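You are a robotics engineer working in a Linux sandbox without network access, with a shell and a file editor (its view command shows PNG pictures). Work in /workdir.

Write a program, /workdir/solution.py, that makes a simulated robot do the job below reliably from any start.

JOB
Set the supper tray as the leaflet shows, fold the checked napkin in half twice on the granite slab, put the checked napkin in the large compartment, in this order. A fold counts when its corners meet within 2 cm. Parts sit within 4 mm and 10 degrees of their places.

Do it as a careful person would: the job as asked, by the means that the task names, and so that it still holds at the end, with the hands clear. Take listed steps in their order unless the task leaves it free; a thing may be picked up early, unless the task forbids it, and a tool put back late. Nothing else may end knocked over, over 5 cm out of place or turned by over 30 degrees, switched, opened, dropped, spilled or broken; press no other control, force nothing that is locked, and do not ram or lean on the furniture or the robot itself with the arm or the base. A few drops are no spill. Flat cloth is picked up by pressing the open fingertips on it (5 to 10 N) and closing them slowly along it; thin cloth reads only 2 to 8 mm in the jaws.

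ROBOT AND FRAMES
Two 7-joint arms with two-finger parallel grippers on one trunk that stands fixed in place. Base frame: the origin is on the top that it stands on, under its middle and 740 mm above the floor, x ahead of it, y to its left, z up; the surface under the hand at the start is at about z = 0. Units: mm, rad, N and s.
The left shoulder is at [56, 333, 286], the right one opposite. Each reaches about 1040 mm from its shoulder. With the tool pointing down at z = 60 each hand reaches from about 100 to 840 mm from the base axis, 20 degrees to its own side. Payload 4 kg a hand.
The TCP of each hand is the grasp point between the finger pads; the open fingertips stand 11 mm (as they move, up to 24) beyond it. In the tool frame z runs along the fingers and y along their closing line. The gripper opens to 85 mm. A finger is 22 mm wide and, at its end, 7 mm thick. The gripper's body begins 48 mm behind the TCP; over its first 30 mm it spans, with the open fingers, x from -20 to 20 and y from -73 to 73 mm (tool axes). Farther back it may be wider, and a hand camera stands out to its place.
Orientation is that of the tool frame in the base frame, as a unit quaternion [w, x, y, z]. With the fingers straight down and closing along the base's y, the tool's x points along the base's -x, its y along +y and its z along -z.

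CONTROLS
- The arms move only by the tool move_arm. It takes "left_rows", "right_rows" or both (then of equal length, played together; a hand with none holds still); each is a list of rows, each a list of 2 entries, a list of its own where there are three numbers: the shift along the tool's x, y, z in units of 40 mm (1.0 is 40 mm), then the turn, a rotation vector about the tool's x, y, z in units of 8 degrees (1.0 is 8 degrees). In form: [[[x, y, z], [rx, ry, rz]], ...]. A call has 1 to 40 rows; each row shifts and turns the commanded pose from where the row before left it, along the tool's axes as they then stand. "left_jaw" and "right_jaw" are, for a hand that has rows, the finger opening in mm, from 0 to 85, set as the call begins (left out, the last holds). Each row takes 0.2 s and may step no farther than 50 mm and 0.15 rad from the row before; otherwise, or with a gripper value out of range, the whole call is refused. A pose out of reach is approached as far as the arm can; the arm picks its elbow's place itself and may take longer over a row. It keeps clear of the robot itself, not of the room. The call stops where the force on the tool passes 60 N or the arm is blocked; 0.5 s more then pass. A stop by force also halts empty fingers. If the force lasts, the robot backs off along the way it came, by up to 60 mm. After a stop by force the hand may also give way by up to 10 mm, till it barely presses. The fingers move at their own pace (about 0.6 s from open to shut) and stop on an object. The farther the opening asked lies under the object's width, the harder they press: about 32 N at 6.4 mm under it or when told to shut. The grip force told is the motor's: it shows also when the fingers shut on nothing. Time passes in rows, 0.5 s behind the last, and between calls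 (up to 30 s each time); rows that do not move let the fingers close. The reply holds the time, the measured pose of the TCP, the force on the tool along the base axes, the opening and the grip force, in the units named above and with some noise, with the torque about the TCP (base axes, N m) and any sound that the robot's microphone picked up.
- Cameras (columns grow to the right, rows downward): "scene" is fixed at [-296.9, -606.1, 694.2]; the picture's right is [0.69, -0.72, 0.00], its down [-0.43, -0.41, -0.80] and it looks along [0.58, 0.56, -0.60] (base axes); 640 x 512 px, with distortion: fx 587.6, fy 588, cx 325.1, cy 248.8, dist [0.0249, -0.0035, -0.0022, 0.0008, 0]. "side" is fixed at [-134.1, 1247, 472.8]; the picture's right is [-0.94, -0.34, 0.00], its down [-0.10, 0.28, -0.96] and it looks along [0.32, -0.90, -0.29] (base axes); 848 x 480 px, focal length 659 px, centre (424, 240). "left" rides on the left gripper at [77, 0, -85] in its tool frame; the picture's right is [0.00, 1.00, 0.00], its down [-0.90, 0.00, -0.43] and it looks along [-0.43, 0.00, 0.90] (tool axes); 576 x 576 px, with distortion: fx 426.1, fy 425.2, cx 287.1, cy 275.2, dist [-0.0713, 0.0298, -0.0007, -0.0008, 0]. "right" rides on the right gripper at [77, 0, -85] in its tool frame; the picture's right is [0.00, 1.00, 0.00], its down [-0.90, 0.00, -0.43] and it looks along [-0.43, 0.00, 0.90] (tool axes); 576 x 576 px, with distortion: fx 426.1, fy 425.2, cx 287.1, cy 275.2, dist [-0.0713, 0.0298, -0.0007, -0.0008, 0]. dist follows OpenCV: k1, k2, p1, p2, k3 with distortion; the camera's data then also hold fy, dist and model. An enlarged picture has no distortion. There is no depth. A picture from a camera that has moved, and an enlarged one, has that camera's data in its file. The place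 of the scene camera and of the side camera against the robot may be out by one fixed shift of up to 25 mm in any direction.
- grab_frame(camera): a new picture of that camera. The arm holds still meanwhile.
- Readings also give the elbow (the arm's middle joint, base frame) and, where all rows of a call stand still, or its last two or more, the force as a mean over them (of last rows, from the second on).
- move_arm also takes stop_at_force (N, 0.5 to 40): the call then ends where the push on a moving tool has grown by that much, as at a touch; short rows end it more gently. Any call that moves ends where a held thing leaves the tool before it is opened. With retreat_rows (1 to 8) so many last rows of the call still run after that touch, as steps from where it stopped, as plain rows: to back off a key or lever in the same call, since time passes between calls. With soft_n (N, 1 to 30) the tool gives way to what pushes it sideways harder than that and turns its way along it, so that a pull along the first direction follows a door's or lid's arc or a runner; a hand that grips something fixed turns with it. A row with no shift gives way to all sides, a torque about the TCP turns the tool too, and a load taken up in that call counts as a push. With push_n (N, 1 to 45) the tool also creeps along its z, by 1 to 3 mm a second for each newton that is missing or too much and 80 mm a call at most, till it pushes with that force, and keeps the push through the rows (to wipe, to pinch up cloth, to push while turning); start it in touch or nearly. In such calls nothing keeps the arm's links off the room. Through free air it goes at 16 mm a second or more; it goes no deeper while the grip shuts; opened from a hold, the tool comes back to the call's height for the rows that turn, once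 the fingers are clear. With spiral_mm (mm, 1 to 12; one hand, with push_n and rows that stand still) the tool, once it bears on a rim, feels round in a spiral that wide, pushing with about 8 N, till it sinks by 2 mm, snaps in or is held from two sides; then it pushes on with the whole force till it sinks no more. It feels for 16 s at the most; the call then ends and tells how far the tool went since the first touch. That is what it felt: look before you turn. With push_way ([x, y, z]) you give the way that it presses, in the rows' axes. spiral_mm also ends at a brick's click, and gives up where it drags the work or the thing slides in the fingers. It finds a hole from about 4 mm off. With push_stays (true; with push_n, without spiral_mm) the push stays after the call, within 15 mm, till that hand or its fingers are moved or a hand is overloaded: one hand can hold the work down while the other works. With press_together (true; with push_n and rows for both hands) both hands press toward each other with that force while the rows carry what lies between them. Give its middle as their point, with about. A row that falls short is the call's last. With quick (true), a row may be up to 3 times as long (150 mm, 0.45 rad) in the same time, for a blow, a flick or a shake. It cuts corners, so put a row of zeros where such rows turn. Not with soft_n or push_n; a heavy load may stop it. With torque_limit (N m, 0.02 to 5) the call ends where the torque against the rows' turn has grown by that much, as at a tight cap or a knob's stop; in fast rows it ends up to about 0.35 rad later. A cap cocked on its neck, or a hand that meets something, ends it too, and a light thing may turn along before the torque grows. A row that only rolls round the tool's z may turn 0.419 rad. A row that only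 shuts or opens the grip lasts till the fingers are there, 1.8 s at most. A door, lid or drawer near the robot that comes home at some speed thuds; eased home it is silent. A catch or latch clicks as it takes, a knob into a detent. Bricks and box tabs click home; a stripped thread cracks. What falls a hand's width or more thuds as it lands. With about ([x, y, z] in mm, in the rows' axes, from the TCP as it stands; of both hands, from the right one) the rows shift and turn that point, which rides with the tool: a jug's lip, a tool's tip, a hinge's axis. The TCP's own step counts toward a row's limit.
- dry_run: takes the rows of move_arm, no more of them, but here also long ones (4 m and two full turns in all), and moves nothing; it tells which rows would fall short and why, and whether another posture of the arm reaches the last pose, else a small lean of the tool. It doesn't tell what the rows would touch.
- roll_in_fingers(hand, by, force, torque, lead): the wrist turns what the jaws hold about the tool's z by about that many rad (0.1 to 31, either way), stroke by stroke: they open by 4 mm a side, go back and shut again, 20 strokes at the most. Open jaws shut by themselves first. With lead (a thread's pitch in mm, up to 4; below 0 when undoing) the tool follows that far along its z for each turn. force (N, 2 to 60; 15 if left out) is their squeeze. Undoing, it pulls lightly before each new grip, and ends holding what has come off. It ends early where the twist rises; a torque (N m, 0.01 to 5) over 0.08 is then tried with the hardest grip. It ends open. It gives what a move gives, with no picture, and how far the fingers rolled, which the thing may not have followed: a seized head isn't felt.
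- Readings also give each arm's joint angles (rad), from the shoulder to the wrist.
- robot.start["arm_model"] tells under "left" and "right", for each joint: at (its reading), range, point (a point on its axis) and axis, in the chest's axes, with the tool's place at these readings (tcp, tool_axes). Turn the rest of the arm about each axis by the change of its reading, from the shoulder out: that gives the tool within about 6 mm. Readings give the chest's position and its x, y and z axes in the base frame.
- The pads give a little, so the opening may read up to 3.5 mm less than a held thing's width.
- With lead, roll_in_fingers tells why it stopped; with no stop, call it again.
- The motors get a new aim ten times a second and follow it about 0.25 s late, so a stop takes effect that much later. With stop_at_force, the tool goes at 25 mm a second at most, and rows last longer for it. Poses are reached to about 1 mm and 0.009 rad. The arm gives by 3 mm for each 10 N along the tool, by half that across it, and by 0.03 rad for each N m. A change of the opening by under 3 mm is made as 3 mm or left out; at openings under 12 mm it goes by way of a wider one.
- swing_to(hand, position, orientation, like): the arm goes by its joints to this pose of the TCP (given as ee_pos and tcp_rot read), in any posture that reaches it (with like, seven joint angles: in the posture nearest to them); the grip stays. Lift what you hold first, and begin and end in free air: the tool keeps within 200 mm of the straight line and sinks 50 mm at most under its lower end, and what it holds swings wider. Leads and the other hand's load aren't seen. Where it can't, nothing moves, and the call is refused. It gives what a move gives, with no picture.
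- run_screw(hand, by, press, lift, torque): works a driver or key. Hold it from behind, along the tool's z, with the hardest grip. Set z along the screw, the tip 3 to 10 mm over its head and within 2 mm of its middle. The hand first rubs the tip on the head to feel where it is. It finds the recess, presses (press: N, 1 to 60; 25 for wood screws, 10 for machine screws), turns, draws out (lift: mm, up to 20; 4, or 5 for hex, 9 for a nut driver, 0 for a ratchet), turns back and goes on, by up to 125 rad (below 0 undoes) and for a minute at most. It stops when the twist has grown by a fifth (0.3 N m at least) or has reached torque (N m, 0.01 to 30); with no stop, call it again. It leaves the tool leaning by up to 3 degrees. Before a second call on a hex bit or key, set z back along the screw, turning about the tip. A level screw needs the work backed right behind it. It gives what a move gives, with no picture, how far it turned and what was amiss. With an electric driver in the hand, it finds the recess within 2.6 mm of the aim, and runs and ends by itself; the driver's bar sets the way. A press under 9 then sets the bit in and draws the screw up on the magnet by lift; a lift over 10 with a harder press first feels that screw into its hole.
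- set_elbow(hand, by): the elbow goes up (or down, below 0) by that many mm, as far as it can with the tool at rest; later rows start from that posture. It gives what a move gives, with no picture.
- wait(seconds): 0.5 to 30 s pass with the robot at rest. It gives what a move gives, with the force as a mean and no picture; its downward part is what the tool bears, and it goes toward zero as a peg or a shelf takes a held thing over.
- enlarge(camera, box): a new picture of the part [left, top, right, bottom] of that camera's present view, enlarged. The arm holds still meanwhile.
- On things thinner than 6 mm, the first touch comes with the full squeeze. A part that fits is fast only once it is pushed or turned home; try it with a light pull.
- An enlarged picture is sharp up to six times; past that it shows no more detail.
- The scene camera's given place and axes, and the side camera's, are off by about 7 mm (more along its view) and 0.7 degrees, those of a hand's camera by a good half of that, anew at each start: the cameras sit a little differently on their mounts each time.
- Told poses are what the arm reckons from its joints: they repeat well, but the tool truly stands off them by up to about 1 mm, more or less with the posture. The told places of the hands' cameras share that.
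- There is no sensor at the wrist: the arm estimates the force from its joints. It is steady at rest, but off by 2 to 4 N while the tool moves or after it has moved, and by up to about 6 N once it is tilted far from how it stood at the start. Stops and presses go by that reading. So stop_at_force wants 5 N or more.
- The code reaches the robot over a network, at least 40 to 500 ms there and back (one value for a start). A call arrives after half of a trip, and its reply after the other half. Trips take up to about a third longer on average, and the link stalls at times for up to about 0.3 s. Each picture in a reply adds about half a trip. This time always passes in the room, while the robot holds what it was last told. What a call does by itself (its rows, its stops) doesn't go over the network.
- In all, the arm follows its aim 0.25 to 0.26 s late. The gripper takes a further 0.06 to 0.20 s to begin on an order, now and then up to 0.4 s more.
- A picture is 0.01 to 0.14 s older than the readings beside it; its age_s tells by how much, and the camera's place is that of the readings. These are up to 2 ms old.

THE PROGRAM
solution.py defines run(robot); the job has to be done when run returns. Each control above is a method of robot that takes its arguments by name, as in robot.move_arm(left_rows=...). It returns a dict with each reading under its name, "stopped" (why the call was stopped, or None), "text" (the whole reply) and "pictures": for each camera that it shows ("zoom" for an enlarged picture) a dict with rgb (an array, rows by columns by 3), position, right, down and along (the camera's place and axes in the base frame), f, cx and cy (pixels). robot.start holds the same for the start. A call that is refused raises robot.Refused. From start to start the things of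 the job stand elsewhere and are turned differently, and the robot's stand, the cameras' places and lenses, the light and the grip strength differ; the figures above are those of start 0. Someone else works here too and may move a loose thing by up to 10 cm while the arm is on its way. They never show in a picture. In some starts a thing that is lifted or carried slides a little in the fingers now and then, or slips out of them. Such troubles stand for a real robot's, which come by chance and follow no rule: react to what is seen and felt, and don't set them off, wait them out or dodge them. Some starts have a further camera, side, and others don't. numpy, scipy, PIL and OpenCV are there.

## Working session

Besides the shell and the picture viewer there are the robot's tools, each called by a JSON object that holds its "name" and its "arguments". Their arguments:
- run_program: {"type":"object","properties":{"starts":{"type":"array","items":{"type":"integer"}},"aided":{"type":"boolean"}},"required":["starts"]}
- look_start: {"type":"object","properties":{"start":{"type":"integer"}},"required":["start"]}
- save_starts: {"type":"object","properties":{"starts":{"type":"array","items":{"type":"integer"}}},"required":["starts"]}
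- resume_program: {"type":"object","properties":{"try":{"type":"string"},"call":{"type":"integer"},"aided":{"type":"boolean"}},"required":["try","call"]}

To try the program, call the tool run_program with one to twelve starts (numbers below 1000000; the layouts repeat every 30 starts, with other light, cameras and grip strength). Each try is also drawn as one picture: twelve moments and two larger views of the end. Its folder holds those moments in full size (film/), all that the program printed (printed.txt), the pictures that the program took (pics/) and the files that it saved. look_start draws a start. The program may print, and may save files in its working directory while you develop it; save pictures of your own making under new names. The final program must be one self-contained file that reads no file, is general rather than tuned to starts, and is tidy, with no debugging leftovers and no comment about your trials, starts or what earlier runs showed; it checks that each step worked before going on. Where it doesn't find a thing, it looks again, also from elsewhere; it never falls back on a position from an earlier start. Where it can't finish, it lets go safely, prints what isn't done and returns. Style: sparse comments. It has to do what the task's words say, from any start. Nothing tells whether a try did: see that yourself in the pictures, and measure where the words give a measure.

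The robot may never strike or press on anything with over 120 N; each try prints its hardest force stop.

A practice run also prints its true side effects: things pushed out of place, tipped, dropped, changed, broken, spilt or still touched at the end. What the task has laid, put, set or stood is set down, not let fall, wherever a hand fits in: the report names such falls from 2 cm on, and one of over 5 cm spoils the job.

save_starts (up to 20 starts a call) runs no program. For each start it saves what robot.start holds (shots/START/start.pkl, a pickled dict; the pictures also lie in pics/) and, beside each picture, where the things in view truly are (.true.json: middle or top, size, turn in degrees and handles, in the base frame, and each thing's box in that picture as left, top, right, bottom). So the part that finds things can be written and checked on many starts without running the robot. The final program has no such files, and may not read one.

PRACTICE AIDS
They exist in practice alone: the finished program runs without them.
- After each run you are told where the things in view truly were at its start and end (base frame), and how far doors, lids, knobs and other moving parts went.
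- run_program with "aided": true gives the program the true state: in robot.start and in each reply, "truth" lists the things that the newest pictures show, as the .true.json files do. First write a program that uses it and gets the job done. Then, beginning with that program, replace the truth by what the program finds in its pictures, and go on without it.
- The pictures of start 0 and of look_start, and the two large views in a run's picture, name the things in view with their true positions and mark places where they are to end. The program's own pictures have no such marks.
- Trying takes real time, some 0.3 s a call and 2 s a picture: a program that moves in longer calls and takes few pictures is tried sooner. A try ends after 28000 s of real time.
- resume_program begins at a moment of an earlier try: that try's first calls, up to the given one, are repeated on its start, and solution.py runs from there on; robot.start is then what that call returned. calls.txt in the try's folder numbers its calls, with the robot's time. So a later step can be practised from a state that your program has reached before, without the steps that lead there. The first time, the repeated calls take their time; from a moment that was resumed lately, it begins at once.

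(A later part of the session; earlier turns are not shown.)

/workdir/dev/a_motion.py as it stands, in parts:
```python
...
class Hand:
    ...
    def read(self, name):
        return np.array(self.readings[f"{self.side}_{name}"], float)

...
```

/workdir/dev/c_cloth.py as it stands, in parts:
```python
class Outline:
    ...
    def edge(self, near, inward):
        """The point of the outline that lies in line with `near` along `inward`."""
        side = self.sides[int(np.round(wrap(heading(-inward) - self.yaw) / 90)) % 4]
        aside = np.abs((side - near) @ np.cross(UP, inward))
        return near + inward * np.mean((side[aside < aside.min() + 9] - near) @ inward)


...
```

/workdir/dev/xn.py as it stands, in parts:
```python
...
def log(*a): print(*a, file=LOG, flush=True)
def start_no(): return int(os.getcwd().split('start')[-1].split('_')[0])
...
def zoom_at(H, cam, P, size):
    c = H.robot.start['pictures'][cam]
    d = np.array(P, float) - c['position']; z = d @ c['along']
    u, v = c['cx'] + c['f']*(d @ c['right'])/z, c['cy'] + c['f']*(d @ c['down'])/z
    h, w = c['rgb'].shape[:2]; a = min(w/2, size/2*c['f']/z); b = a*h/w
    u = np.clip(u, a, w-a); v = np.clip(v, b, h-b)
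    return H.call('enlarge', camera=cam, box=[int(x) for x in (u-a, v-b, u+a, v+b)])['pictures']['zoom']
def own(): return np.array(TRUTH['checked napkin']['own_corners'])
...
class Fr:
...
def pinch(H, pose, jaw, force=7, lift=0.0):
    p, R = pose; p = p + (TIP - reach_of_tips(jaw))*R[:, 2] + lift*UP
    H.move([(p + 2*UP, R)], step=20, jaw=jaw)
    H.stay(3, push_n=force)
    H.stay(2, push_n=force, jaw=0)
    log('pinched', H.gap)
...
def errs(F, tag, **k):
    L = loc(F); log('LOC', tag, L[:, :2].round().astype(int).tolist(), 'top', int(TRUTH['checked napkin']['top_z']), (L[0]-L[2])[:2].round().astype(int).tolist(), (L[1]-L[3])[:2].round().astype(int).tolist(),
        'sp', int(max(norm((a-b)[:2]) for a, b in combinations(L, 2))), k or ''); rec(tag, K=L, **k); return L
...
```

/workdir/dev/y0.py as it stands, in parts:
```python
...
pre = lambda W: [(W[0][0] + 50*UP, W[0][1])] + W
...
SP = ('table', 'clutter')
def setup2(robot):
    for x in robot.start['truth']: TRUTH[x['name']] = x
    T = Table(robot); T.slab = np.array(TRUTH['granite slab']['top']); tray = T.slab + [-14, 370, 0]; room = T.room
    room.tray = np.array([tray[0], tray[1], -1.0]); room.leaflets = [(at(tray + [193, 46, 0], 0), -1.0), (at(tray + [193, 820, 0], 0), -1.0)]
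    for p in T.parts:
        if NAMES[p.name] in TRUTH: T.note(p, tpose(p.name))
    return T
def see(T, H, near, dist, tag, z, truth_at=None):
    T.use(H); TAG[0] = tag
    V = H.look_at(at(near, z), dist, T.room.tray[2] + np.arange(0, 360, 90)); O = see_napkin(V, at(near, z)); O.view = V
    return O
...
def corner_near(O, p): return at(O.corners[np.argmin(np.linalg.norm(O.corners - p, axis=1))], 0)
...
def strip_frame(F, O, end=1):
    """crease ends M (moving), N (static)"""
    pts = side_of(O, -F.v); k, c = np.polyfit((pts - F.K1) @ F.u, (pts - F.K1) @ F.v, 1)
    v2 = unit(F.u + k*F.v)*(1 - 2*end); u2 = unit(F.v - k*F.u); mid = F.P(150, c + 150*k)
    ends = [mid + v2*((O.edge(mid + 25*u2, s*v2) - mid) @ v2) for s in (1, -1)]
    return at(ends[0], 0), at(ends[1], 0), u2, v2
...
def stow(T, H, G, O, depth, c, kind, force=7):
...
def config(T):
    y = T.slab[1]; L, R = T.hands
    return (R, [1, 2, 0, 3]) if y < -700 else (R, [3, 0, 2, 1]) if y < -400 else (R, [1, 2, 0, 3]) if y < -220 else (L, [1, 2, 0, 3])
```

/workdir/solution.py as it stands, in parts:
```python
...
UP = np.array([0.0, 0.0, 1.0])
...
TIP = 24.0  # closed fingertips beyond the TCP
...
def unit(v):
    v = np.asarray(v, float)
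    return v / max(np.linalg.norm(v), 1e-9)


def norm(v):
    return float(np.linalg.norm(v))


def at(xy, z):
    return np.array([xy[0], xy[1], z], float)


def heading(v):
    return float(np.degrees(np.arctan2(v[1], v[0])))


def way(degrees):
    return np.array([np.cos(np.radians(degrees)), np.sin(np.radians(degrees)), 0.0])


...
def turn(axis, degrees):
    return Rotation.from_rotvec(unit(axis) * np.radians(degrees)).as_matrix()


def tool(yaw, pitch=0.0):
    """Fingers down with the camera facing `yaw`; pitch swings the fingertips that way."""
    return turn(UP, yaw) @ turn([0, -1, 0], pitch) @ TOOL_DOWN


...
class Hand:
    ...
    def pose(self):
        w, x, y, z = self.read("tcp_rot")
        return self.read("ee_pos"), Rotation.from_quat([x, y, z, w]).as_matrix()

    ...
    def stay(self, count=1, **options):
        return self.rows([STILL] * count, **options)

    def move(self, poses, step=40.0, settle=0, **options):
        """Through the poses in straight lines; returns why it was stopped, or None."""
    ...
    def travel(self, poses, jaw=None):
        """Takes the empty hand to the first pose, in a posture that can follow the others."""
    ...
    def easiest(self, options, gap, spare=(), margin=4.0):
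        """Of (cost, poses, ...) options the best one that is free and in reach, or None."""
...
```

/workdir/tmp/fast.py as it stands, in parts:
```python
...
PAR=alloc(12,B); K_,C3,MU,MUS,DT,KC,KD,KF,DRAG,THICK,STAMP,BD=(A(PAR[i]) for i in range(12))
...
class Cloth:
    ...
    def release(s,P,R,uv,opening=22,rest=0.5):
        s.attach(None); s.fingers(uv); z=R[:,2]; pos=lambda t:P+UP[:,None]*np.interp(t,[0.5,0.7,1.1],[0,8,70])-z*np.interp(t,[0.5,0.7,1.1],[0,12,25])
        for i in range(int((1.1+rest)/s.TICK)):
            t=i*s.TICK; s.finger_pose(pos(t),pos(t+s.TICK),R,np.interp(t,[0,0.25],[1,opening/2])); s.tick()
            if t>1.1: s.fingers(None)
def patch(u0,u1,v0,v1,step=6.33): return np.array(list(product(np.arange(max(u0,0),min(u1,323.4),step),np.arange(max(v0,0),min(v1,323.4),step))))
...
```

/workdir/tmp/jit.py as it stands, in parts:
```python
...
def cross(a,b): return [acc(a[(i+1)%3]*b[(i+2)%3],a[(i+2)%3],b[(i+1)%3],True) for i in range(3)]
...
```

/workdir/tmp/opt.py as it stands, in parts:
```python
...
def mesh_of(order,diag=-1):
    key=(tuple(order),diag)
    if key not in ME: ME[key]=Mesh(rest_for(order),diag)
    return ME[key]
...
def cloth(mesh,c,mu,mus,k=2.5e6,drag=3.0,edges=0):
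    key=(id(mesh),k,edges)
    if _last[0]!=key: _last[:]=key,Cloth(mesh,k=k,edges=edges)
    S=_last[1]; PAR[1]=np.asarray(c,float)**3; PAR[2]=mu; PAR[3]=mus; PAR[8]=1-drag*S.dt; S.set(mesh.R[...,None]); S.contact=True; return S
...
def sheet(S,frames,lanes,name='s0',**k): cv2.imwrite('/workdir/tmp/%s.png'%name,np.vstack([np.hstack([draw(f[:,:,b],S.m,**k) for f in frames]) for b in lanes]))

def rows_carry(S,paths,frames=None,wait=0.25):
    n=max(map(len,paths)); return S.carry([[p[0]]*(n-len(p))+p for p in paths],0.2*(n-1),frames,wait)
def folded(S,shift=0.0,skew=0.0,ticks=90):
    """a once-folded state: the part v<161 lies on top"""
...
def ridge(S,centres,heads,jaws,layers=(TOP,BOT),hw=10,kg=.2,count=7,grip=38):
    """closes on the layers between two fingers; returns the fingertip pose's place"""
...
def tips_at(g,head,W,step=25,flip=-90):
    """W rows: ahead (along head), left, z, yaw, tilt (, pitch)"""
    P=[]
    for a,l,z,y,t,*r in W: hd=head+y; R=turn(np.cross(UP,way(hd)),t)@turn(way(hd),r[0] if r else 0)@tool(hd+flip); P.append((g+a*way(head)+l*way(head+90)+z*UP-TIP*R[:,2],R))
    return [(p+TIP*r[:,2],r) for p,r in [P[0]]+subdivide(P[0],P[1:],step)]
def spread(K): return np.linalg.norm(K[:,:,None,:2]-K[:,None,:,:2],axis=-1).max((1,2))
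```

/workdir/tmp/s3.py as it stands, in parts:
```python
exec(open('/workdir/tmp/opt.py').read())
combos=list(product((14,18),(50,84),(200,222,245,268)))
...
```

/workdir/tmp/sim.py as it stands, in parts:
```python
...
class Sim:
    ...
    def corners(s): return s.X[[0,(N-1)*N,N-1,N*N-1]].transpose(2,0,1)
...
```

```bash
cd /workdir; cat tmp/fast.py; grep -h -E "^[0-9]" runs/031_*/log.txt | awk '{t=$NF; n[$2]++; s[$2]+=t} END {for (k in n) print k, n[k], s[k], s[k]/n[k]}'; ls runs | tail -8; for d in runs/031_*; do tail -n 3 $d/calls.txt | cut -c1-100 | tail -1; done
```

```text
exec(open('/workdir/tmp/sim.py').read().split('class Sim:')[0])
_s=open('/workdir/tmp/sim.py').read(); exec(_s[_s.index('def resample'):_s.index('def blockw')]); exec(_s[_s.index('def draw'):_s.index('def fold1')]); exec(_s[_s.index('BASE ='):])
import sys; sys.path.insert(0,'/workdir/tmp'); import jit as J
from jit import M,A,vec,sub,scale,dot,cross,put,addto,reg,acc,vmin,vmax,vabs,rsqrt,less,pick,loop,load,store,lea,if_any,alloc,addr,cell,AX,CX,DX,SI,DI,R8,R9,R10,R11
B=16; NV=N*N; NE=(N-1)*(3*N-1); NT=2*(N-1)**2; VS=15*64; oX,oV,oY,oZ,oA=(192*i for i in range(5))
_VV=alloc(NV+4*N+8,5,3,B); VV=_VV[2*N+4:2*N+4+NV]; VA=lambda i:addr(VV)+VS*np.asarray(i)
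PAR=alloc(12,B); K_,C3,MU,MUS,DT,KC,KD,KF,DRAG,THICK,STAMP,BD=(A(PAR[i]) for i in range(12))
def table(n,w): t=alloc(n,w,dtype=np.int32); return t,t.view(f32),cell(addr(t))
ET,ETf,Eend=table(NE,4); QT,QTf,Qend=table(NV,32); TT_,_,Tend=table(NT,8); GT,GTf,Gend=table(400,16*11); CT,CTf,Cend=table(60000,16*9); FT,FTf,Fend=table(2000,8)
EE,EEf,EEend=table(NE,16*9); Vend=cell(VA(NV)); NEAR,_,_=table(NT*NV,2); SIDE=alloc(NT*NV,B); PAIR,_,_=table(NE*NE//2*(N<25)+1,2); SIDE2=alloc(NE*NE//2*(N<25)+1,B); FING=alloc(20,B)
OFFS=[-2*N-1,-2*N+1,-N-2,-N-1,-N,-N+1,-N+2,-1,0,1,N-2,N-1,N,N+1,N+2,2*N-1,2*N+1]; R4=(AX,CX,DX,R8)
def blend(rs,ws,o): return [dot([M(r,o+64*c) for r in rs],ws) for c in range(3)]
def build_step():
    top=len(J.code); k=reg(K_)
    with loop(SI,A(ET),A(Eend),16):
        load(AX,M(SI,0)); load(CX,M(SI,4)); d=sub(vec(AX,oY),vec(CX,oY)); s=acc(reg(0.5),dot(d,d),M(SI,8,1),True)*k; addto(vec(AX,oA),d,s); addto(vec(CX,oA),d,s,True)
    with loop(SI,A(GT),A(Gend),64*11):
        for i in range(3): load(R4[i],M(SI,4*i))
        w=[reg(x) for x in vec(SI,64)]; T=[x+y for x,y in zip(vec(SI,64*5),vec(SI,64*8))]; put(vec(SI,64*5),T); f=scale(sub(T,blend(R4[:3],w,oY)),M(SI,64*4))
        for r,x in zip(R4,w): addto(vec(r,oA),f,x)
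    del d,s,w,T,f,x
    with loop(SI,A(CT),A(Cend),64*9):
        for i in range(4): load(R4[i],M(SI,4*i))
        w=[reg(x) for x in vec(SI,64,4)]; n=[reg(x) for x in vec(SI,64*5)]; pen=(THICK-dot(blend(R4,w,oY),n))*M(SI,64*8); less(0.0,pen)
        with if_any():
            v=blend(R4,w,oV); vn=dot(v,n); fn=pick(vmax(vmin(pen,0.4)*KC-vn*KD*M(SI,64*8),0.0)); v=[acc(x,y,vn,True) for x,y in zip(v,n)]
            c=vmin(MUS*fn*rsqrt(dot(v,v)+1e-6),KF*M(SI,64*8)); f=[acc(fn*y,x,c,True) for x,y in zip(v,n)]
            for r,x in zip(R4,w): addto(vec(r,oA),f,x)
    del w,n,pen,v,vn,fn,c,f,x
    P,R,half=vec(None,addr(FING)),[vec(None,addr(FING[3+3*i])) for i in range(3)],A(FING[12])
    put(P,[x+y for x,y in zip(P,vec(None,addr(FING[13])))])
    with loop(SI,A(FT),A(Fend),32):
        for i in range(3): load(R4[i],M(SI,4*i))
        w=[reg(M(SI,12+4*i,1)) for i in range(3)]; p=sub(blend(R4[:3],w,oY),P); L=[dot(p,r) for r in R]; ay=vabs(L[1])
        px,pi,po,pz=12.0-vabs(L[0]),ay-half+1.0,half+8.0-ay+vmax(-0.4*L[2]-4.0,0.0),-1.0*L[2]+A(FING[16]); pen=vmin(vmin(px,pz),vmin(pi,po)); less(0.0,pen)
        with if_any():
            f=vmin(vmax(pen,0.0),1.0)*KC*0.3; e=pen+1e-4; less(px,e); fx=pick(f); less(L[0],0.0); fx=pick(-fx,fx); less(pz,e); fz=pick(f)
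            less(po,e); fy=pick(f); less(pi,e); fy=pick(-f,fy); less(L[1],0.0); fy=pick(-fy,fy); f=[dot([fx,fy,fz],[r[c] for r in R]) for c in range(3)]
            for r,x in zip(R4,w): addto(vec(r,oA),f,x)
    del w,p,L,ay,px,pi,po,pz,pen,f,e,fx,fy,fz,x
    lea(AX,M(None,VA(0))); dt=reg(DT); idt=1.0/dt
    with loop(SI,A(QT),A(Qend),128):
        z=[reg(x) for x in vec(AX,oZ)]; q=[reg(0.0) for _ in range(3)]
        for i,o in enumerate(OFFS):
            if o:
                w=reg(M(SI,4*i,1))
                for c in range(3): acc(q[c],z[c]-M(AX,o*VS+oZ+64*c),w)
        addto(vec(AX,oA),q,C3); lea(AX,M(AX,VS))
    with loop(AX,M(None,VA(0)),A(Vend),VS):
        v=[acc(x*DRAG,a,dt) for x,a in zip(vec(AX,oV),vec(AX,oA))]; X=[reg(x) for x in vec(AX,oX)]; j=vmax(-(X[2]*idt+v[2]),0.0); s=vmax(1.0-MU*j*rsqrt(dot(v[:2],v[:2])+1e-9),0.0)
        v=[v[0]*s,v[1]*s,v[2]+j]; put(vec(AX,oV),v); X=[acc(x,y,dt) for x,y in zip(X,v)]; put(vec(AX,oX),X); h=dt*0.6
        put(vec(AX,oY),[acc(reg(x,True),y,h) for x,y in zip(X,v)]); put(vec(AX,oZ),[acc(reg(x,True),y,BD) for x,y in zip(X,v)]); put(vec(AX,oA),[0.0,0.0,-9810.0])
    J.code.extend(b'\xff\xcf'); J.land(J.jump(b'\x0f\x85'),top); return J.finish()
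def record(rs,w,n,d,act,side):
    """side: the sign kept from the last detection, times its stamp"""
    less(d,0.0); now=pick(-1.0,1.0); less(side,0.0); old=pick(-1.0,1.0); less(STAMP-1.5,vabs(side)); less(-2.5,old*d,True); sg=pick(old,now); side.put(sg*act*STAMP)
    for i,r in enumerate(rs): store(M(R10,4*i),r)
    put(vec(R10,64,4),w); put(vec(R10,64*5),scale(n,sg)); M(R10,64*8).put(act); lea(R10,M(R10,64*9))
def build_detect():
    lea(R10,A(CT))
    with loop(SI,A(TT_),A(Tend),32):
        for i in range(3): load(R4[i+1],M(SI,4*i))
        e1,e2=sub(vec(DX,oX),vec(CX,oX)),sub(vec(R8,oX),vec(CX,oX)); C=[(a+b)*(1/3)+p for a,b,p in zip(e1,e2,vec(CX,oX))]; n=cross(e1,e2); i2=1.0/dot(n,n)
        g1,g2=scale(cross(e2,n),i2),scale(cross(n,e1),i2); n=scale(n,rsqrt(1.0/i2)); del e1,e2,i2; load(R9,M(SI,12))
        with loop(R9,None,M(SI,16),8):
            load(AX,M(R9,0)); r=sub(vec(AX,oX),C); less(dot(r,r),(0.8*CELL+1.3)**2)
            with if_any():
                w1,w2,d=dot(r,g1)+1/3,dot(r,g2)+1/3,dot(r,n); del r; w0=1.0-w1-w2; less(-0.08,vmin(vmin(w1,w2),w0)); less(vabs(d),4.5,True)
                with if_any(): act=pick(1.0); load(R11,M(R9,4)); record(R4,[1.0,-w0,-w1,-w2],n,d,act,M(R11,0))
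    del C,n,g1,g2,w0,w1,w2,d,act
    with loop(SI,A(EE),A(EEend),64*9):
        load(AX,M(SI,0)); load(CX,M(SI,4)); put(vec(SI,64),[(a+b)*0.5 for a,b in zip(vec(AX,oX),vec(CX,oX))]); e=sub(vec(CX,oX),vec(AX,oX)); put(vec(SI,256),e)
        less(1.2,vabs(e[2])+M(SI,16,1)); M(SI,448).put(pick(1.0))
    del e
    with loop(SI,A(EE),A(EEend),64*9):
        load(AX,M(SI,0)); load(CX,M(SI,4)); C=[reg(x) for x in vec(SI,64)]; load(R9,M(SI,8))
        with loop(R9,None,M(SI,12),8):
            load(DI,M(R9,0)); r=sub(C,vec(DI,64)); less(dot(r,r),(1.26*CELL)**2)
            with if_any():
                less(0.5,M(SI,448)+M(DI,448),True)
                with if_any():
                    a,b=vec(SI,256),vec(DI,256); n=cross(a,b); n2=dot(n,n)+1e-3; less(0.06*CELL**4,n2,True); s,t=dot(cross(b,n),r)/n2*-1.0,dot(cross(a,n),r)/n2*-1.0; n=scale(n,rsqrt(n2)); d=dot(r,n); del r
                    less(vmax(vabs(s),vabs(t)),0.52,True); less(vabs(d),4.0,True)
                    with if_any(): act=pick(1.0); load(DX,M(DI,0)); load(R8,M(DI,4)); load(R11,M(R9,4)); record(R4,[0.5-s,0.5+s,t-0.5,-0.5-t],n,d,act,M(R11,0))
    store(A(Cend),R10); return J.finish()
_step=build_step(); _detect=build_detect(); J.flush_denormals(); _stamp=[10]
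class Cloth:
    TICK=0.008
    def __init__(s,mesh,c=26,k=5e6,mu=1.0,mus=None,drag=2.0,edges=True,bd=0.002):
        s.m=m=mesh; s.n=int(np.ceil(s.TICK/(0.42/np.sqrt(np.max(k))))); s.dt=dt=s.TICK/s.n; s.k=k; s.X=VV[:,0]; s.V=VV[:,1]; s.contact=True
        for i,x in enumerate((k,np.asarray(c,float)**3,mu,mu if mus is None else mus,dt,np.asarray(k)*0.12,0.05/dt,0.08/dt,1-drag*dt,2.0,0,bd)): PAR[i]=x
        ET[:,:2]=VA(m.e); ETf[:,2]=0.5/m.L**2; Eend[0]=addr(ET)+ET.nbytes; Q=np.pad(m.Q.toarray(),((0,0),(90,90))); i=np.arange(NV)
        for j,o in enumerate(OFFS): QTf[:,j]=Q[i,i+o+90]
        assert abs(QTf[:,:17].sum(1)).max()<1e-1; Qend[0]=addr(QT)+QT.nbytes; ij=np.stack(np.divmod(i,N),1); T=m.tris
        far=(np.abs(ij[None,:,None]-ij[T][:,None]).max(-1).min(-1)>=1)&(np.linalg.norm(ij[None]-ij[T].mean(1)[:,None],axis=-1)>1.3); t,v=np.nonzero(far)
        NEAR[:len(t),0]=VA(v); NEAR[:len(t),1]=addr(SIDE)+64*np.arange(len(t)); TT_[:,:3]=VA(T); o=addr(NEAR)+8*np.searchsorted(t,np.arange(NT+1)); TT_[:,3],TT_[:,4]=o[:-1],o[1:]; Tend[0]=addr(TT_)+TT_.nbytes
        mid=ij[m.e].mean(1); a,b=np.nonzero(np.triu((np.linalg.norm(mid[:,None]-mid[None],axis=-1)>1.45))); a,b=a[:len(a)*edges],b[:len(a)*edges]; PAIR[:len(a),0]=addr(EE)+576*b; PAIR[:len(a),1]=addr(SIDE2)+64*np.arange(len(a))
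        EE[:,:2]=VA(m.e); o=addr(PAIR)+8*np.searchsorted(a,np.arange(NE+1)); EE[:,2],EE[:,3]=o[:-1],o[1:]; EEf[:,4]=0; EEend[0]=addr(EE)+EE.nbytes*edges; s.set(m.R[...,None])
    def set(s,X):
        VV[:]=0; VV[:,0]=VV[:,2]=VV[:,3]=X; Cend[0]=addr(CT); _stamp[0]+=5; s.attach(None); s.fingers(None)
    def locate(s,uv):
        g=np.clip(np.asarray(uv,float)/CELL,0,N-1-1e-6); i=g.astype(int); x,y=(g-i).T; c=i[:,0]*(N-1)+i[:,1]; n=(N-1)**2
        if s.m.diag>0: up=y>x; return c+n*up,np.where(up[:,None],np.c_[1-y,x,y-x],np.c_[1-x,x-y,y])
        up=x+y>1; return c+n*up,np.where(up[:,None],np.c_[1-y,x+y-1,1-x],np.c_[1-x-y,x,y])
    def attach(s,uvs,k=0.5):
        """uvs[lane][point]; returns the points' present places [point,3,lane]"""
        Gend[0]=addr(GT)
        if uvs is None: return
        slots={}; s.slot=np.zeros((len(uvs[0]),B),int); G=GTf.reshape(-1,11,B); G[:,1:]=0; out=np.zeros((len(uvs[0]),3,B),f32)
        for b,uv in enumerate(uvs):
            t,w=s.locate(uv); used={}; out[:,:,b]=(s.X[s.m.tris[t],:,b]*w[...,None]).sum(1); load_=np.bincount(s.m.tris[t].ravel(),w.ravel(),NV)
            for p,x in enumerate(t): used[x]=used.get(x,0)+1; s.slot[p,b]=j=slots.setdefault((x,used[x]),len(slots)); GT[j,:3]=VA(s.m.tris[x])
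            G[s.slot[:,b],1:4,b]=w; G[s.slot[:,b],4,b]=np.max(s.k)*min(k,1.6/load_.max())
        Gend[0]+=704*len(slots); s.G=G; s.gi=(s.slot[:,None]*11+5+np.arange(3)[:,None])*B+np.arange(B); s.T=out; s.flat=GTf.reshape(-1); return out
    def fingers(s,uv):
        Fend[0]=addr(FT)
        if uv is not None: t,w=s.locate(uv); n=len(t); FT[:n,:3]=VA(s.m.tris[t]); FTf[:n,3:6]=w; Fend[0]+=32*n
    def finger_pose(s,p0,p1,R,half,sole=-1.0): FING[:3]=p0; FING[3:12]=R.transpose(1,0,2).reshape(9,B); FING[12]=half; FING[13:16]=(p1-p0)/s.n; FING[16]=sole
    def tick(s,T=None):
        if s.contact: _stamp[0]+=1; PAR[10]=_stamp[0]; _detect(0)
        if T is not None: s.flat[s.gi]=s.T; s.flat[s.gi+3*B]=(T-s.T)/s.n; s.T=T
        _step(s.n)
    def corners(s): return s.X[[0,(N-1)*N,N-1,N*N-1]].transpose(2,0,1).copy()
    def carry(s,paths,T,frames=None,wait=0.3):
        n=int(T/s.TICK); P,R=resample(paths,n); local=np.einsum('ijb,nib->njb',R[0],s.T-P[0]).astype(f32); from scipy.ndimage import gaussian_filter1d as gf
        ext=lambda a:gf(np.concatenate([a[:1]]*20+[a]+[a[-1:]]*int(wait/s.TICK)),7,axis=0,mode='nearest'); P,R=ext(P),ext(R); W=P[:,None]+np.einsum('tijb,njb->tnib',R,local)
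        for i,w in enumerate(W):
            s.tick(w)
            if frames is not None and i%(len(W)//10)==0 and i: frames.append(s.X.copy())
        return P[-1],R[-1]
    def release(s,P,R,uv,opening=22,rest=0.5):
        s.attach(None); s.fingers(uv); z=R[:,2]; pos=lambda t:P+UP[:,None]*np.interp(t,[0.5,0.7,1.1],[0,8,70])-z*np.interp(t,[0.5,0.7,1.1],[0,12,25])
        for i in range(int((1.1+rest)/s.TICK)):
            t=i*s.TICK; s.finger_pose(pos(t),pos(t+s.TICK),R,np.interp(t,[0,0.25],[1,opening/2])); s.tick()
            if t>1.1: s.fingers(None)
def patch(u0,u1,v0,v1,step=6.33): return np.array(list(product(np.arange(max(u0,0),min(u1,323.4),step),np.arange(max(v0,0),min(v1,323.4),step))))
def vee(S,specs):
    g=np.array(list(product((-1,0,1),(0,0.25,0.5,0.75,1)))); hw=np.array([p.get('hw',10) for p in specs]); base=np.array([p.get('base',1) for p in specs])/19; X0=S.attach([np.c_[p['a']+g[:,0]*p.get('hw',10),p['m']*(1-g[:,1])] for p in specs],specs[0].get('kg',0.5))
    hinge=X0[5]; m=np.array([p['m'] for p in specs],f32); h=g[:,1][:,None]*m; drag=np.array([p.get('drag',p['m']/2) for p in specs],f32); v=np.array([p.get('vee',True) for p in specs]); n=int(0.7/S.TICK); S.contact=False
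    for i in range(n):
        t=min(1,(i+1)/n*1.3); tg=X0.copy(); tg[:,0]=X0[:,0]*(1-t)+t*(hinge[0]+g[:,:1]*hw); b=np.arccos(1-t*(1-base)); tg[:,1]=hinge[1]-(drag-19*base)*t-h*np.cos(b); tg[:,2]=np.where(v,np.minimum(h,m-h),h)*np.sin(b); S.tick(tg)
    S.contact=True; return np.stack([hinge[0],hinge[1]-drag,0*m],0)
def fold1(S,specs,frames=None,T=4.0):
    start=vee(S,specs); [S.tick(S.T) for _ in range(20)]; out={'shut':S.corners(),'top0':S.X[:,2].max(0)}; P,R=S.carry([p['path'](start[:,b],out['shut'][b]) for b,p in enumerate(specs)],T,frames); out['held']=S.corners(); out['K']=(Cend[0]-addr(CT))//576
    a=[p['a'] for p in specs]; S.release(P,R,patch(min(a)-19,max(a)+20,0,60))
    if frames is not None: frames.append(S.X.copy())
    out['one']=S.corners(); out['top']=S.X[:,2].max(0); return out
swing_to 11 74.4 6.76364
move_arm 508 2885.9 5.68091
030_start5521
030_start5581
031_start5883
031_start5913
031_start5943
031_start5973
031_start6003
031_start6033
123 240.6 s grab_frame
121 238.0 s grab_frame
131 243.7 s grab_frame
118 247.9 s grab_frame
25 65.1 s grab_frame
123 238.9 s grab_frame
```

```bash
cd /workdir; cat > tmp/s4.py <<'EOF'
exec(open('/workdir/tmp/opt.py').read())
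combos=list(product((14,18),(44,76),(225,250),(0,1)))
S=cloth(mesh_of([1,2,0,3]),[c[0] for c in combos],.4,.85,2e6,3,edges=1); PAR[9]=1.5; t=time.time(); folded(S); fr=[S.X.copy()]; print(S.corners()[0])
g=ridge(S,[np.array([160,c[2]+0.,0]) for c in combos],[0]*16,[c[1] for c in combos]); fr.append(S.X.copy()); f2=[]
def W(c):
    L=160-c[1]/2
    return [(0,0,0,0,0),(0,0,L+20,0,0),(-130,0,L+20,0,0),(-50,0,L-20,0,10),(80,0,45,0,30),(130,0,8,0,35)] if c[3] else [(0,0,0,0,0),(0,0,L-25,0,0),(90,0,45,0,30),(140,0,8,0,35)]
P,R=rows_carry(S,[tips_at(g[:,b],0,W(c),30) for b,c in enumerate(combos)],f2); S.release(P,R,np.vstack([patch(110,210,20,130,10),patch(110,210,190,310,10)]),30); K=S.corners()
for b,c in enumerate(combos): print(c,(K[b]-K[b,3])[:3,:2].round().tolist(),int(spread(K)[b]))
sheet(S,[fr[1],f2[2],f2[5],f2[7],f2[9],S.X],(3,7,11,14),centre=(190,240,40),span=380); print(time.time()-t)
EOF
OMP_NUM_THREADS=1 N=22 python tmp/s4.py
```

```text
[[ -1.  322.7   1.5]
 [322.6 327.5   1.4]
 [ -6.9 322.1   0. ]
 [316.1 323.7   0. ]]
(14, 44, 225, 0) [[-103.0, 25.0], [7.0, 10.0], [-107.0, 29.0]] 116
(14, 44, 225, 1) [[-4.0, -45.0], [2.0, 11.0], [-13.0, -50.0]] 62
(14, 44, 250, 0) [[-20.0, 11.0], [32.0, 15.0], [-35.0, 6.0]] 68
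(14, 44, 250, 1) [[0.0, 13.0], [4.0, 12.0], [-5.0, 16.0]] 16
(14, 76, 225, 0) [[-89.0, 17.0], [8.0, 11.0], [-99.0, 18.0]] 106
(14, 76, 225, 1) [[-7.0, 6.0], [4.0, 13.0], [2.0, 21.0]] 21
(14, 76, 250, 0) [[-11.0, 31.0], [45.0, 43.0], [-16.0, 32.0]] 61
(14, 76, 250, 1) [[-1.0, 13.0], [4.0, 12.0], [-8.0, 15.0]] 16
(18, 44, 225, 0) [[-84.0, 13.0], [37.0, 1.0], [-93.0, 12.0]] 130
(18, 44, 225, 1) [[24.0, 29.0], [5.0, 15.0], [18.0, 30.0]] 37
(18, 44, 250, 0) [[-56.0, -0.0], [69.0, 8.0], [-61.0, -1.0]] 130
(18, 44, 250, 1) [[-5.0, 8.0], [5.0, 13.0], [-15.0, 6.0]] 20
(18, 76, 225, 0) [[-84.0, 6.0], [47.0, -3.0], [-90.0, 8.0]] 137
(18, 76, 225, 1) [[12.0, 21.0], [3.0, 12.0], [-3.0, 16.0]] 24
(18, 76, 250, 0) [[-58.0, 2.0], [65.0, 5.0], [-60.0, 4.0]] 125
(18, 76, 250, 1) [[-2.0, 14.0], [4.0, 12.0], [-9.0, 15.0]] 17
11.65874981880188
```

View /workdir/tmp/s0.png

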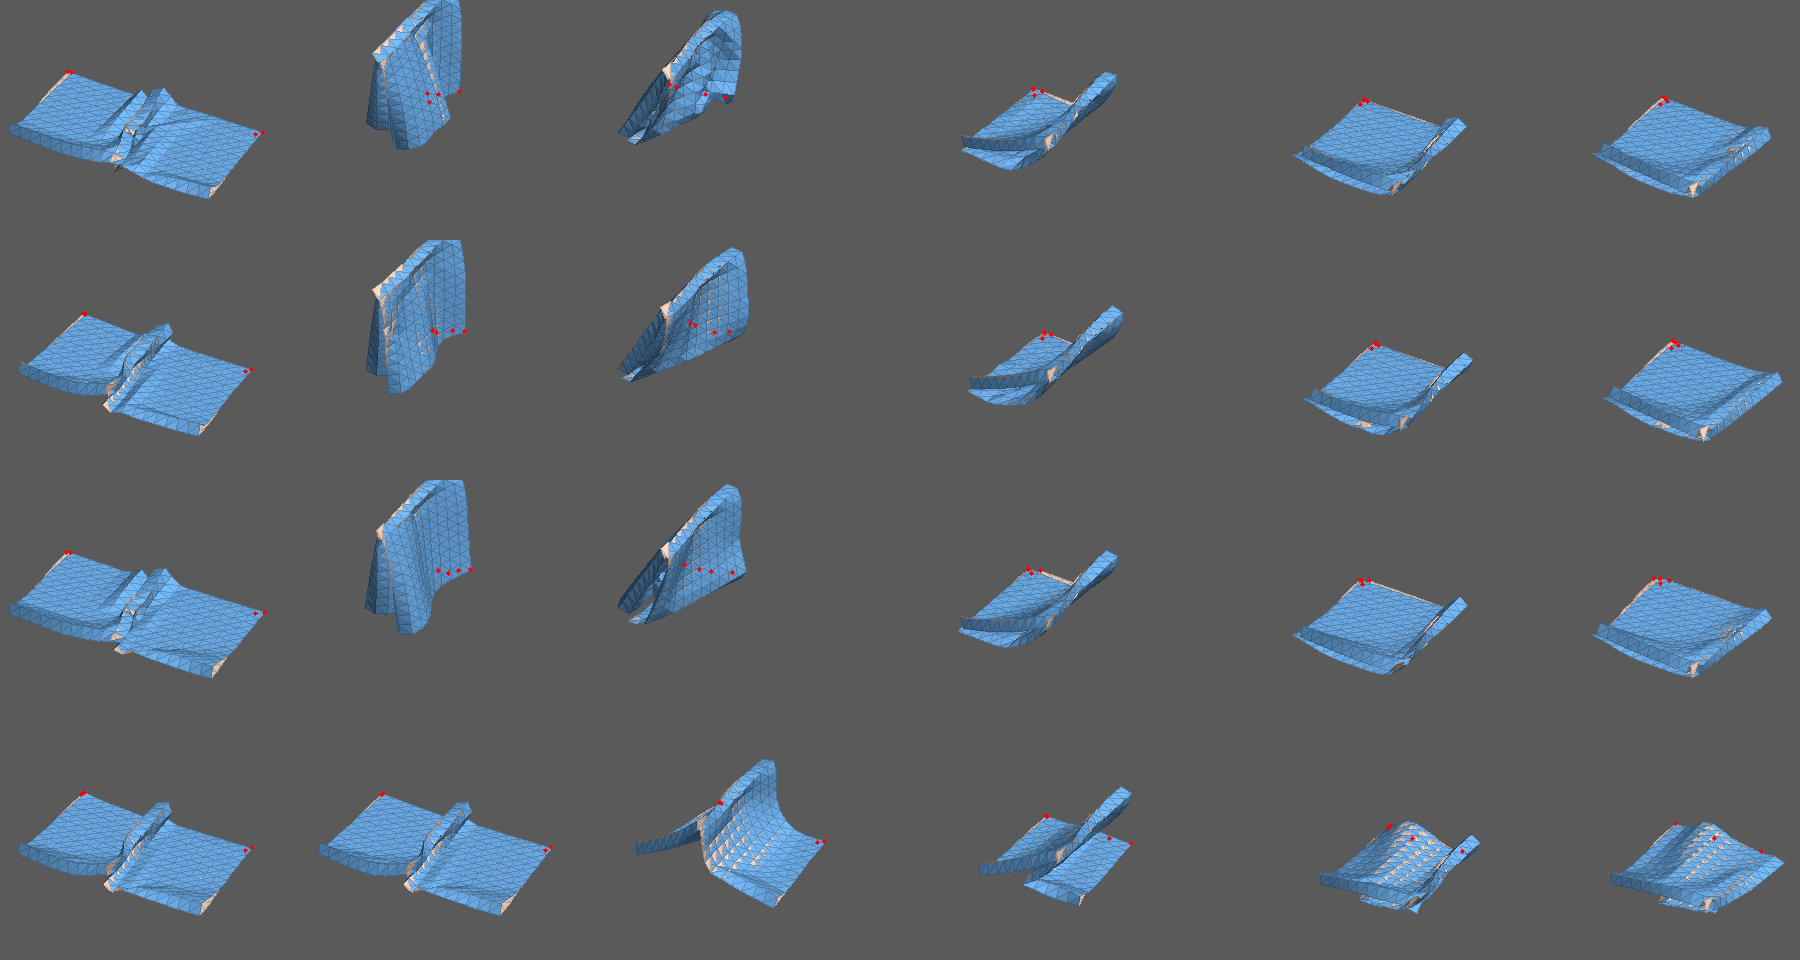

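```bash
cd /workdir; cat dev/c_cloth.py; cat > dev/yq.py <<'EOF'
def tips(g, head, W, flip, side=1):
    """rows: ahead, aside (left if side=1), z, yaw (toward aside), tilt, pitch"""
    out = []
    for a, l, z, y, t, *r in W:
        hd = head + side*y; R = turn(np.cross(UP, way(hd)), t) @ turn(way(hd), r[0] if r else 0) @ tool(hd + flip)
        out.append((g + a*way(head) + side*l*way(head + 90) + z*UP - TIP*R[:, 2], R))
    return out
def fold1w(T, H, order, a, step, W, off, jaw=36):
    O = see(T, H, T.slab, 520, 'flat', 9.5); C = own()[order]; K = [corner_near(O, c) for c in C]
    u = unit(K[1] - K[0] + K[3] - K[2]); side = -np.sign(np.cross(u, K[2] - K[0])[2]); v = -side*np.cross(UP, u); F = Fr(K[0], u, v, order)
    g = at(O.edge(F.P(a, 0), v), 9.5) + jaw/2*v; n = len(W)
    rows = [(0, 0, 0, 0, 0)] + [(w[1] + off[1]*(i + 1)/n, w[0] + off[0]*(i + 1)/n, *w[2:]) for i, w in enumerate(W)]
    b = H.easiest([(0, pre(tips(g, heading(v), rows, f, side))) for f in (90, -90)], jaw, spare=SP)
    if b is None: log('LOC unreachable'); return F, O, False
    W = b[1]; H.travel(W, jaw=jaw); pinch(H, W[1], jaw); errs(F, 'shut', gap=H.gap)
    if H.move(W[2:], step=step): log('LOC slipped')
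    errs(F, 'held'); release(H, F.v, 0, 9.5)
    O = see(T, H, F.P(150, 220), 470, 'one', 12); L = errs(F, 'one')
    return F, O, max(norm(L[0] - L[2]), norm(L[1] - L[3])) < 35
def lay(L, t=35): return [(0, 0, L + 20, 0, 0), (-130, 0, L + 20, 0, 0), (-50, 0, L - 20, 0, t*0.3), (80, 0, 45, 0, t*0.85), (130, 0, 10, 0, t)]
def fold2m(T, H, F, O, jaw, inset, da=0, force=7):
    M, N, u2, v2 = strip_frame(F, O, 0); mid = (M + N)/2; free = at(O.edge(mid, -u2), 0); p = free - inset*u2
    ends = [at(O.edge(p, s*v2), 0) for s in (1, -1)]; g = at((ends[0] + ends[1])/2, 10.5); options = []
    for s, f, t in product((1, -1), (90, -90), (35, 25, 15, 5)):
        options.append((0.02*(35 - t), pre(tips(g + s*da*v2, heading(s*v2), [(0, 0, 0, 0, 0)] + lay(160 - jaw/2, t), f)), s, t))
    b = H.easiest(options, jaw, spare=SP)
    if b is None: log('LOC unreachable'); return None, False
    _, W, s, t = b; G = Fr(g, s*v2, u2, [F.order[j] for j in ((0, 1, 2, 3) if s > 0 else (1, 0, 3, 2))]); errs(G, 'strip', s=s, t=t, w=round(norm(free - mid)))
    H.travel(W, jaw=jaw); pinch(H, W[1], jaw, force); errs(G, 'shut', gap=H.gap)
    if H.gap < 1.2: H.stay(1, jaw=jaw); H.move(W[:1]); return G, False
    H.move(W[2:4], step=30); errs(G, 'hang', z=own()[G.order, 2].round().tolist(), gap=H.gap); zoom_at(H, 'scene', H.pose[0] - 80*UP, 420)
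    if H.move(W[4:], step=30): log('LOC slipped')
    errs(G, 'laid'); release(H, G.u, 0, 9.5, 30)
    return G, True
EOF
cat > dev/y3.py <<'EOF'
PA = 78, 17, [[26,72,64,19,31],[36,89,53,40,2],[42,181,39,12,25],[21,267,42,-4,21],[-8,251,10,-20,25]]
PB = 60, 20, [[21,74,63,36,24],[53,107,45,47,22],[13,200,51,-7,20],[17,268,40,0,4],[-10,256,18,-22,0]]
PC = 70, 20, [[23,72,63,27,27],[45,100,49,43,15],[28,190,45,3,22],[19,268,41,-2,14],[-9,253,13,-21,14]]
V2 = [(44, 73), (60, 73), (76, 73), (60, 84)]
def run(robot):
    T = setup2(robot); H, order = config(T); i = (start_no()//30) % 12; log('LOC variant', 'ABC'[i % 3], V2[i % 4], order)
    F, O, ok = fold1w(T, H, order, *(PA, PB, PC)[i % 3], (-4, -4))
    if not ok: return
    G, ok = fold2m(T, H, F, O, *V2[i % 4])
    if not ok: return
    O = see(T, H, G.P(60, 0), 380, 'two', 16); L = errs(G, 'two')
    if max(norm(a - b) for a, b in combinations(L, 2)) < 60: stow(T, H, Fr(G.K1, G.v, -G.u, G.order), O, 28, 10, 'S')
EOF
cat > tmp/build3.sh <<'EOF'
#!/bin/bash
cd /workdir; cat dev/[a-f]_*.py dev/xn.py dev/xp.py dev/y0.py dev/yq.py dev/$1.py > solution.py
EOF
bash tmp/build3.sh y3; ls tmp/mock.py; sed -n 1,40p tmp/mock.py | cut -c1-200
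```

```text
class Outline:
    """The napkin's outline: four sides, each a curve round a rectangle."""

    def __init__(self, centre, yaw, sides):
        self.sides = sides
        self.corners = []
        for k in range(4):
            (a, b), (c, d) = sides[k][[-8, -1]], sides[(k + 1) % 4][[7, 0]]
            ahead, back = unit(unit(b - a) + way(yaw + 90 * k + 90)), unit(unit(d - c) + way(yaw + 90 * k))
            self.corners.append(b + ahead * np.linalg.solve(np.array([ahead[:2], -back[:2]]).T, (d - b)[:2])[0])
        self.corners = np.array(self.corners)
        self.centre, self.yaw = centre, yaw
        self.points = np.concatenate([np.vstack([s, c]) for s, c in zip(sides, self.corners)])
        self.size = np.array([np.median(sides[k] @ way(yaw + 90 * k)) - np.median(sides[k + 2] @ way(yaw + 90 * k))
                              for k in (0, 1)])

    def edge(self, near, inward):
        """The point of the outline that lies in line with `near` along `inward`."""
        side = self.sides[int(np.round(wrap(heading(-inward) - self.yaw) / 90)) % 4]
        aside = np.abs((side - near) @ np.cross(UP, inward))
        return near + inward * np.mean((side[aside < aside.min() + 9] - near) @ inward)


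def see_napkin(view, near, half=270):
    """The outline of the checked cloth near a point, or None."""
    points = grid(near, 0, half)
    rgb, free = view.sample(points, view.colours(0.9)), view.sample(points, view.free) > 0
    red, green, blue = np.moveaxis(rgb + 1, -1, 0)
    checks = ((red - 2 * green + blue) / (red + green + blue) > 0.22) & (red > 1.9 * green) & (red > 40) & free
    checks = cv2.morphologyEx(checks.astype(np.uint8), cv2.MORPH_OPEN, disc(2))
    count, labels = cv2.connectedComponents(cv2.dilate(checks, disc(15)))
    if count < 2:
        return None
    cloth = checks * (labels == 1 + np.argmax(np.bincount(labels[checks > 0])[1:]))
    if cloth.sum() < 1500:
        return None
    middle, size, yaw = cv2.minAreaRect(points[cloth > 0][:, :2].astype(np.float32))
    centre, size = at(middle, near[2]), np.array(size) / 2

    # A colour table learnt inside and outside the red checks tells cloth from ground.
    hull = cv2.fillConvexPoly(np.zeros_like(checks), cv2.convexHull(cv2.findNonZero(cloth)), 1)
    away = cv2.distanceTransform(1 - hull, cv2.DIST_L2, 3)
    shade = np.log(rgb + 1)
    cells = np.stack([(shade[..., 0] - shade[..., 1]) * 30 + 8, (shade[..., 1] - shade[..., 2]) * 30 + 12,
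                      shade[..., 1] * 9 - 15], axis=-1)
    cells = np.ravel_multi_index(tuple(np.moveaxis(cells.astype(int), -1, 0)), (64, 40, 40), mode="clip")
    inside, outside = (ndimage.gaussian_filter(np.bincount(cells[m], minlength=102400).reshape(64, 40, 40)
                                               / max(m.sum(), 1), 1.0).ravel()
                       for m in ((hull > 0) & free, (away > 14) & (away < 45) & free))
    vote = ((inside - outside) / (inside + outside + 2e-6))[cells].astype(np.float32) * free

    sides, seen = [], []
    for k in range(4):
        out, depth, length = yaw + 90 * k, size[k % 2], size[1 - k % 2]
        band = grid(centre + (depth - 10) * way(out), out, (36, max(length - 12, 12)))
        cell = (band - points[0, 0]).astype(np.float32)
        votes = cv2.remap(vote, cell[..., 1], cell[..., 0], cv2.INTER_LINEAR)
        gain = ndimage.gaussian_filter1d(np.cumsum(votes, axis=0), 7, axis=1, mode="nearest")
        best = ndimage.gaussian_filter1d(np.argmax(gain, axis=0) + 0.5, 4, mode="nearest")
        sides.append((band[0] + best[:, None] * way(out))[::3])
        seen.append(view.sample((sides[-1] + 4 * way(out))[None], view.free).mean())
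    outline = Outline(centre, yaw, sides)
    outline.whole = min(seen) > 0.9
    return outline
tmp/mock.py
import pickle,sys,os,importlib.util,numpy as np,json,cv2,time
from scipy.spatial.transform import Rotation
spec=importlib.util.spec_from_file_location('solution','/workdir/solution.py')
os.makedirs('/workdir/tmp/mk_start%s'%sys.argv[1],exist_ok=True); os.chdir('/workdir/tmp/mk_start%s'%sys.argv[1]); open('log.txt','w').close()
S=importlib.util.module_from_spec(spec); spec.loader.exec_module(S)
class Robot:
    class Refused(Exception): pass
    def __init__(s,n):
        s.start=pickle.load(open('/workdir/shots/%d/start.pkl'%(n%30),'rb')); s.r=dict(s.start); s.ch={h:S.Chain(s.start,h) for h in('left','right')}; s.n=0
        s.t0=list({t['name']:t for c in ('right','left','scene','side') for t in json.load(open('/workdir/shots/%d/pics/000_%s.true.json'%(n%30,c)))['things']}.values()); s.held=None
        s.c=np.array([t for t in s.t0 if t['name']=='checked napkin'][0]['own_corners']); s.start['truth']=s.truth(); s.rows=0
    def truth(s):
        out=[dict(t) for t in s.t0]
        for t in out:
            if t['name']=='checked napkin': t['own_corners']=s.c.tolist()
        return out
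    def out(s,text=""):
        s.c[:,2]=30 if os.environ.get("UP") else s.c[:,2]
        s.r.update(text=text,stopped=None,truth=s.truth()); return dict(s.r)
    def put(s,h,p,R,q):
        x,y,z,w=Rotation.from_matrix(R).as_quat(); s.r[h+'_ee_pos']=p.round(1).tolist(); s.r[h+'_tcp_rot']=[w,x,y,z]; s.r[h+'_joint angles']=q.tolist()
    def move_arm(s,**k):
        for h in('left','right'):
            if h+'_rows' not in k: continue
            p=np.array(s.r[h+'_ee_pos'])
            w,x,y,z=s.r[h+'_tcp_rot']; R=Rotation.from_quat([x,y,z,w]).as_matrix()
            W={'soup cup':5,'soup cup cover':22,'relish dish':51,'salt pot':31,'pepper pot':31,'beech soup spoon':12}
            near=min((t for t in s.t0 if t['name'] in W),key=lambda t:abs(np.linalg.norm((t['centre']-p-15*R[:,2])[:2])-39*(t['name']=='soup cup')))
            if s.held and k.get(h+'_jaw',0)>5:
                t=s.held[0]; z0=66 if 'cover' in t['name'] else 6; t['centre'][2]=z0+t['size'][2]/2; t['foot_top_z']=[z0,z0+t['size'][2]]; s.held=None; s.r[h+'_finger_gap']=k[h+'_jaw']
            elif k.get(h+'_jaw',9)<5 and np.linalg.norm(near['centre']-p)<75:
                s.held=(near,R.T@(near['centre']-p),near['yaw']-S.heading(R[:,1])); s.r[h+'_finger_gap']=W[near['name']]
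            elif h+'_jaw' in k:
                if s.r[h+'_finger_gap']>5 and k[h+'_jaw']<5: s.g=p
                if s.r[h+'_finger_gap']<5 and k[h+'_jaw']>5 and p[2]<80:
                    d=(p-s.g)[:2]; ax=int(abs(d[1])>abs(d[0])); sg=np.sign(d[ax]); c=s.c.copy()
                    if s.n<2:
                        for i in range(4):
                            if (c[i,ax]-c[:,ax].mean())*sg<0:
                                j=min((j for j in range(4) if (c[j,ax]-c[:,ax].mean())*sg>0),key=lambda j:abs(c[j,1-ax]-c[i,1-ax])); s.c[i]=c[j]
```

```bash
cd /workdir; for s in 6483 6511; do timeout 250 python tmp/mock.py $s 2>&1 | tail -n 5; grep LOC tmp/mk_start$s/log.txt | cut -c1-160; done
```

```text
cpu 1.8 rows 293 LOC variant A (44, 73) [3, 0, 2, 1]
LOC use  ('right', array([ 357., -223.,   -1.]), array([0., 0., 0., 0., 0., 0.])) #10
LOC shut [[0, 14], [323, 0], [7, 337], [330, 324]] top 11 [-7, -323] [-7, -324] sp 461 {'gap': 4.0}
LOC held [[0, 14], [323, 0], [7, 337], [330, 324]] top 11 [-7, -323] [-7, -324] sp 461 
LOC one [[7, 317], [330, 304], [7, 317], [330, 304]] top 11 [0, 0] [0, 0] sp 323 
LOC strip [[-162, 73], [162, 60], [-162, 73], [162, 60]] top 11 [0, 0] [0, 0] sp 323 {'s': 1, 't': 35, 'w': 157}
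LOC shut [[-162, 73], [162, 60], [-162, 73], [162, 60]] top 11 [0, 0] [0, 0] sp 323 {'gap': 4.0}
LOC hang [[-162, 73], [162, 60], [-162, 73], [162, 60]] top 11 [0, 0] [0, 0] sp 323 {'z': [9.0, 9.0, 9.0, 9.0], 'gap': 4.0}
LOC laid [[-162, 73], [162, 60], [-162, 73], [162, 60]] top 11 [0, 0] [0, 0] sp 323 
LOC two [[142, 60], [142, 60], [142, 60], [142, 60]] top 11 [0, 0] [0, 0] sp 0 
LOC c-shut [[60, -142], [60, -142], [60, -142], [60, -142]] top 11 [0, 0] [0, 0] sp 0 {'gap': 4.0, 't': 30}
LOC c-end [[60, -142], [60, -142], [60, -142], [60, -142]] top 11 [0, 0] [0, 0] sp 0 {'off': [69.0, -403.0]}
cpu 1.7 rows 295 LOC variant B (60, 73) [1, 2, 0, 3]
LOC use  ('right', array([ 357., -436.,   -1.]), array([0., 0., 0., 0., 0., 0.])) #8
LOC shut [[0, 14], [323, 0], [7, 338], [330, 324]] top 11 [-7, -324] [-7, -324] sp 462 {'gap': 4.0}
LOC held [[0, 14], [323, 0], [7, 338], [330, 324]] top 11 [-7, -324] [-7, -324] sp 462 
LOC one [[7, 318], [330, 304], [7, 318], [330, 304]] top 11 [0, 0] [0, 0] sp 323 
LOC strip [[-162, 59], [162, 73], [-162, 59], [162, 73]] top 11 [0, 0] [0, 0] sp 323 {'s': -1, 't': 35, 'w': 157}
LOC shut [[-162, 59], [162, 73], [-162, 59], [162, 73]] top 11 [0, 0] [0, 0] sp 323 {'gap': 4.0}
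LOC hang [[-162, 59], [162, 73], [-162, 59], [162, 73]] top 11 [0, 0] [0, 0] sp 323 {'z': [9.0, 9.0, 9.0, 9.0], 'gap': 4.0}
LOC laid [[-162, 59], [162, 73], [-162, 59], [162, 73]] top 11 [0, 0] [0, 0] sp 323 
LOC two [[142, 73], [142, 73], [142, 73], [142, 73]] top 11 [0, 0] [0, 0] sp 0 
LOC c-shut [[73, -142], [73, -142], [73, -142], [73, -142]] top 11 [0, 0] [0, 0] sp 0 {'gap': 4.0, 't': 30}
LOC c-end [[73, -142], [73, -142], [73, -142], [73, -142]] top 11 [0, 0] [0, 0] sp 0 {'off': [69.0, -402.0]}
```

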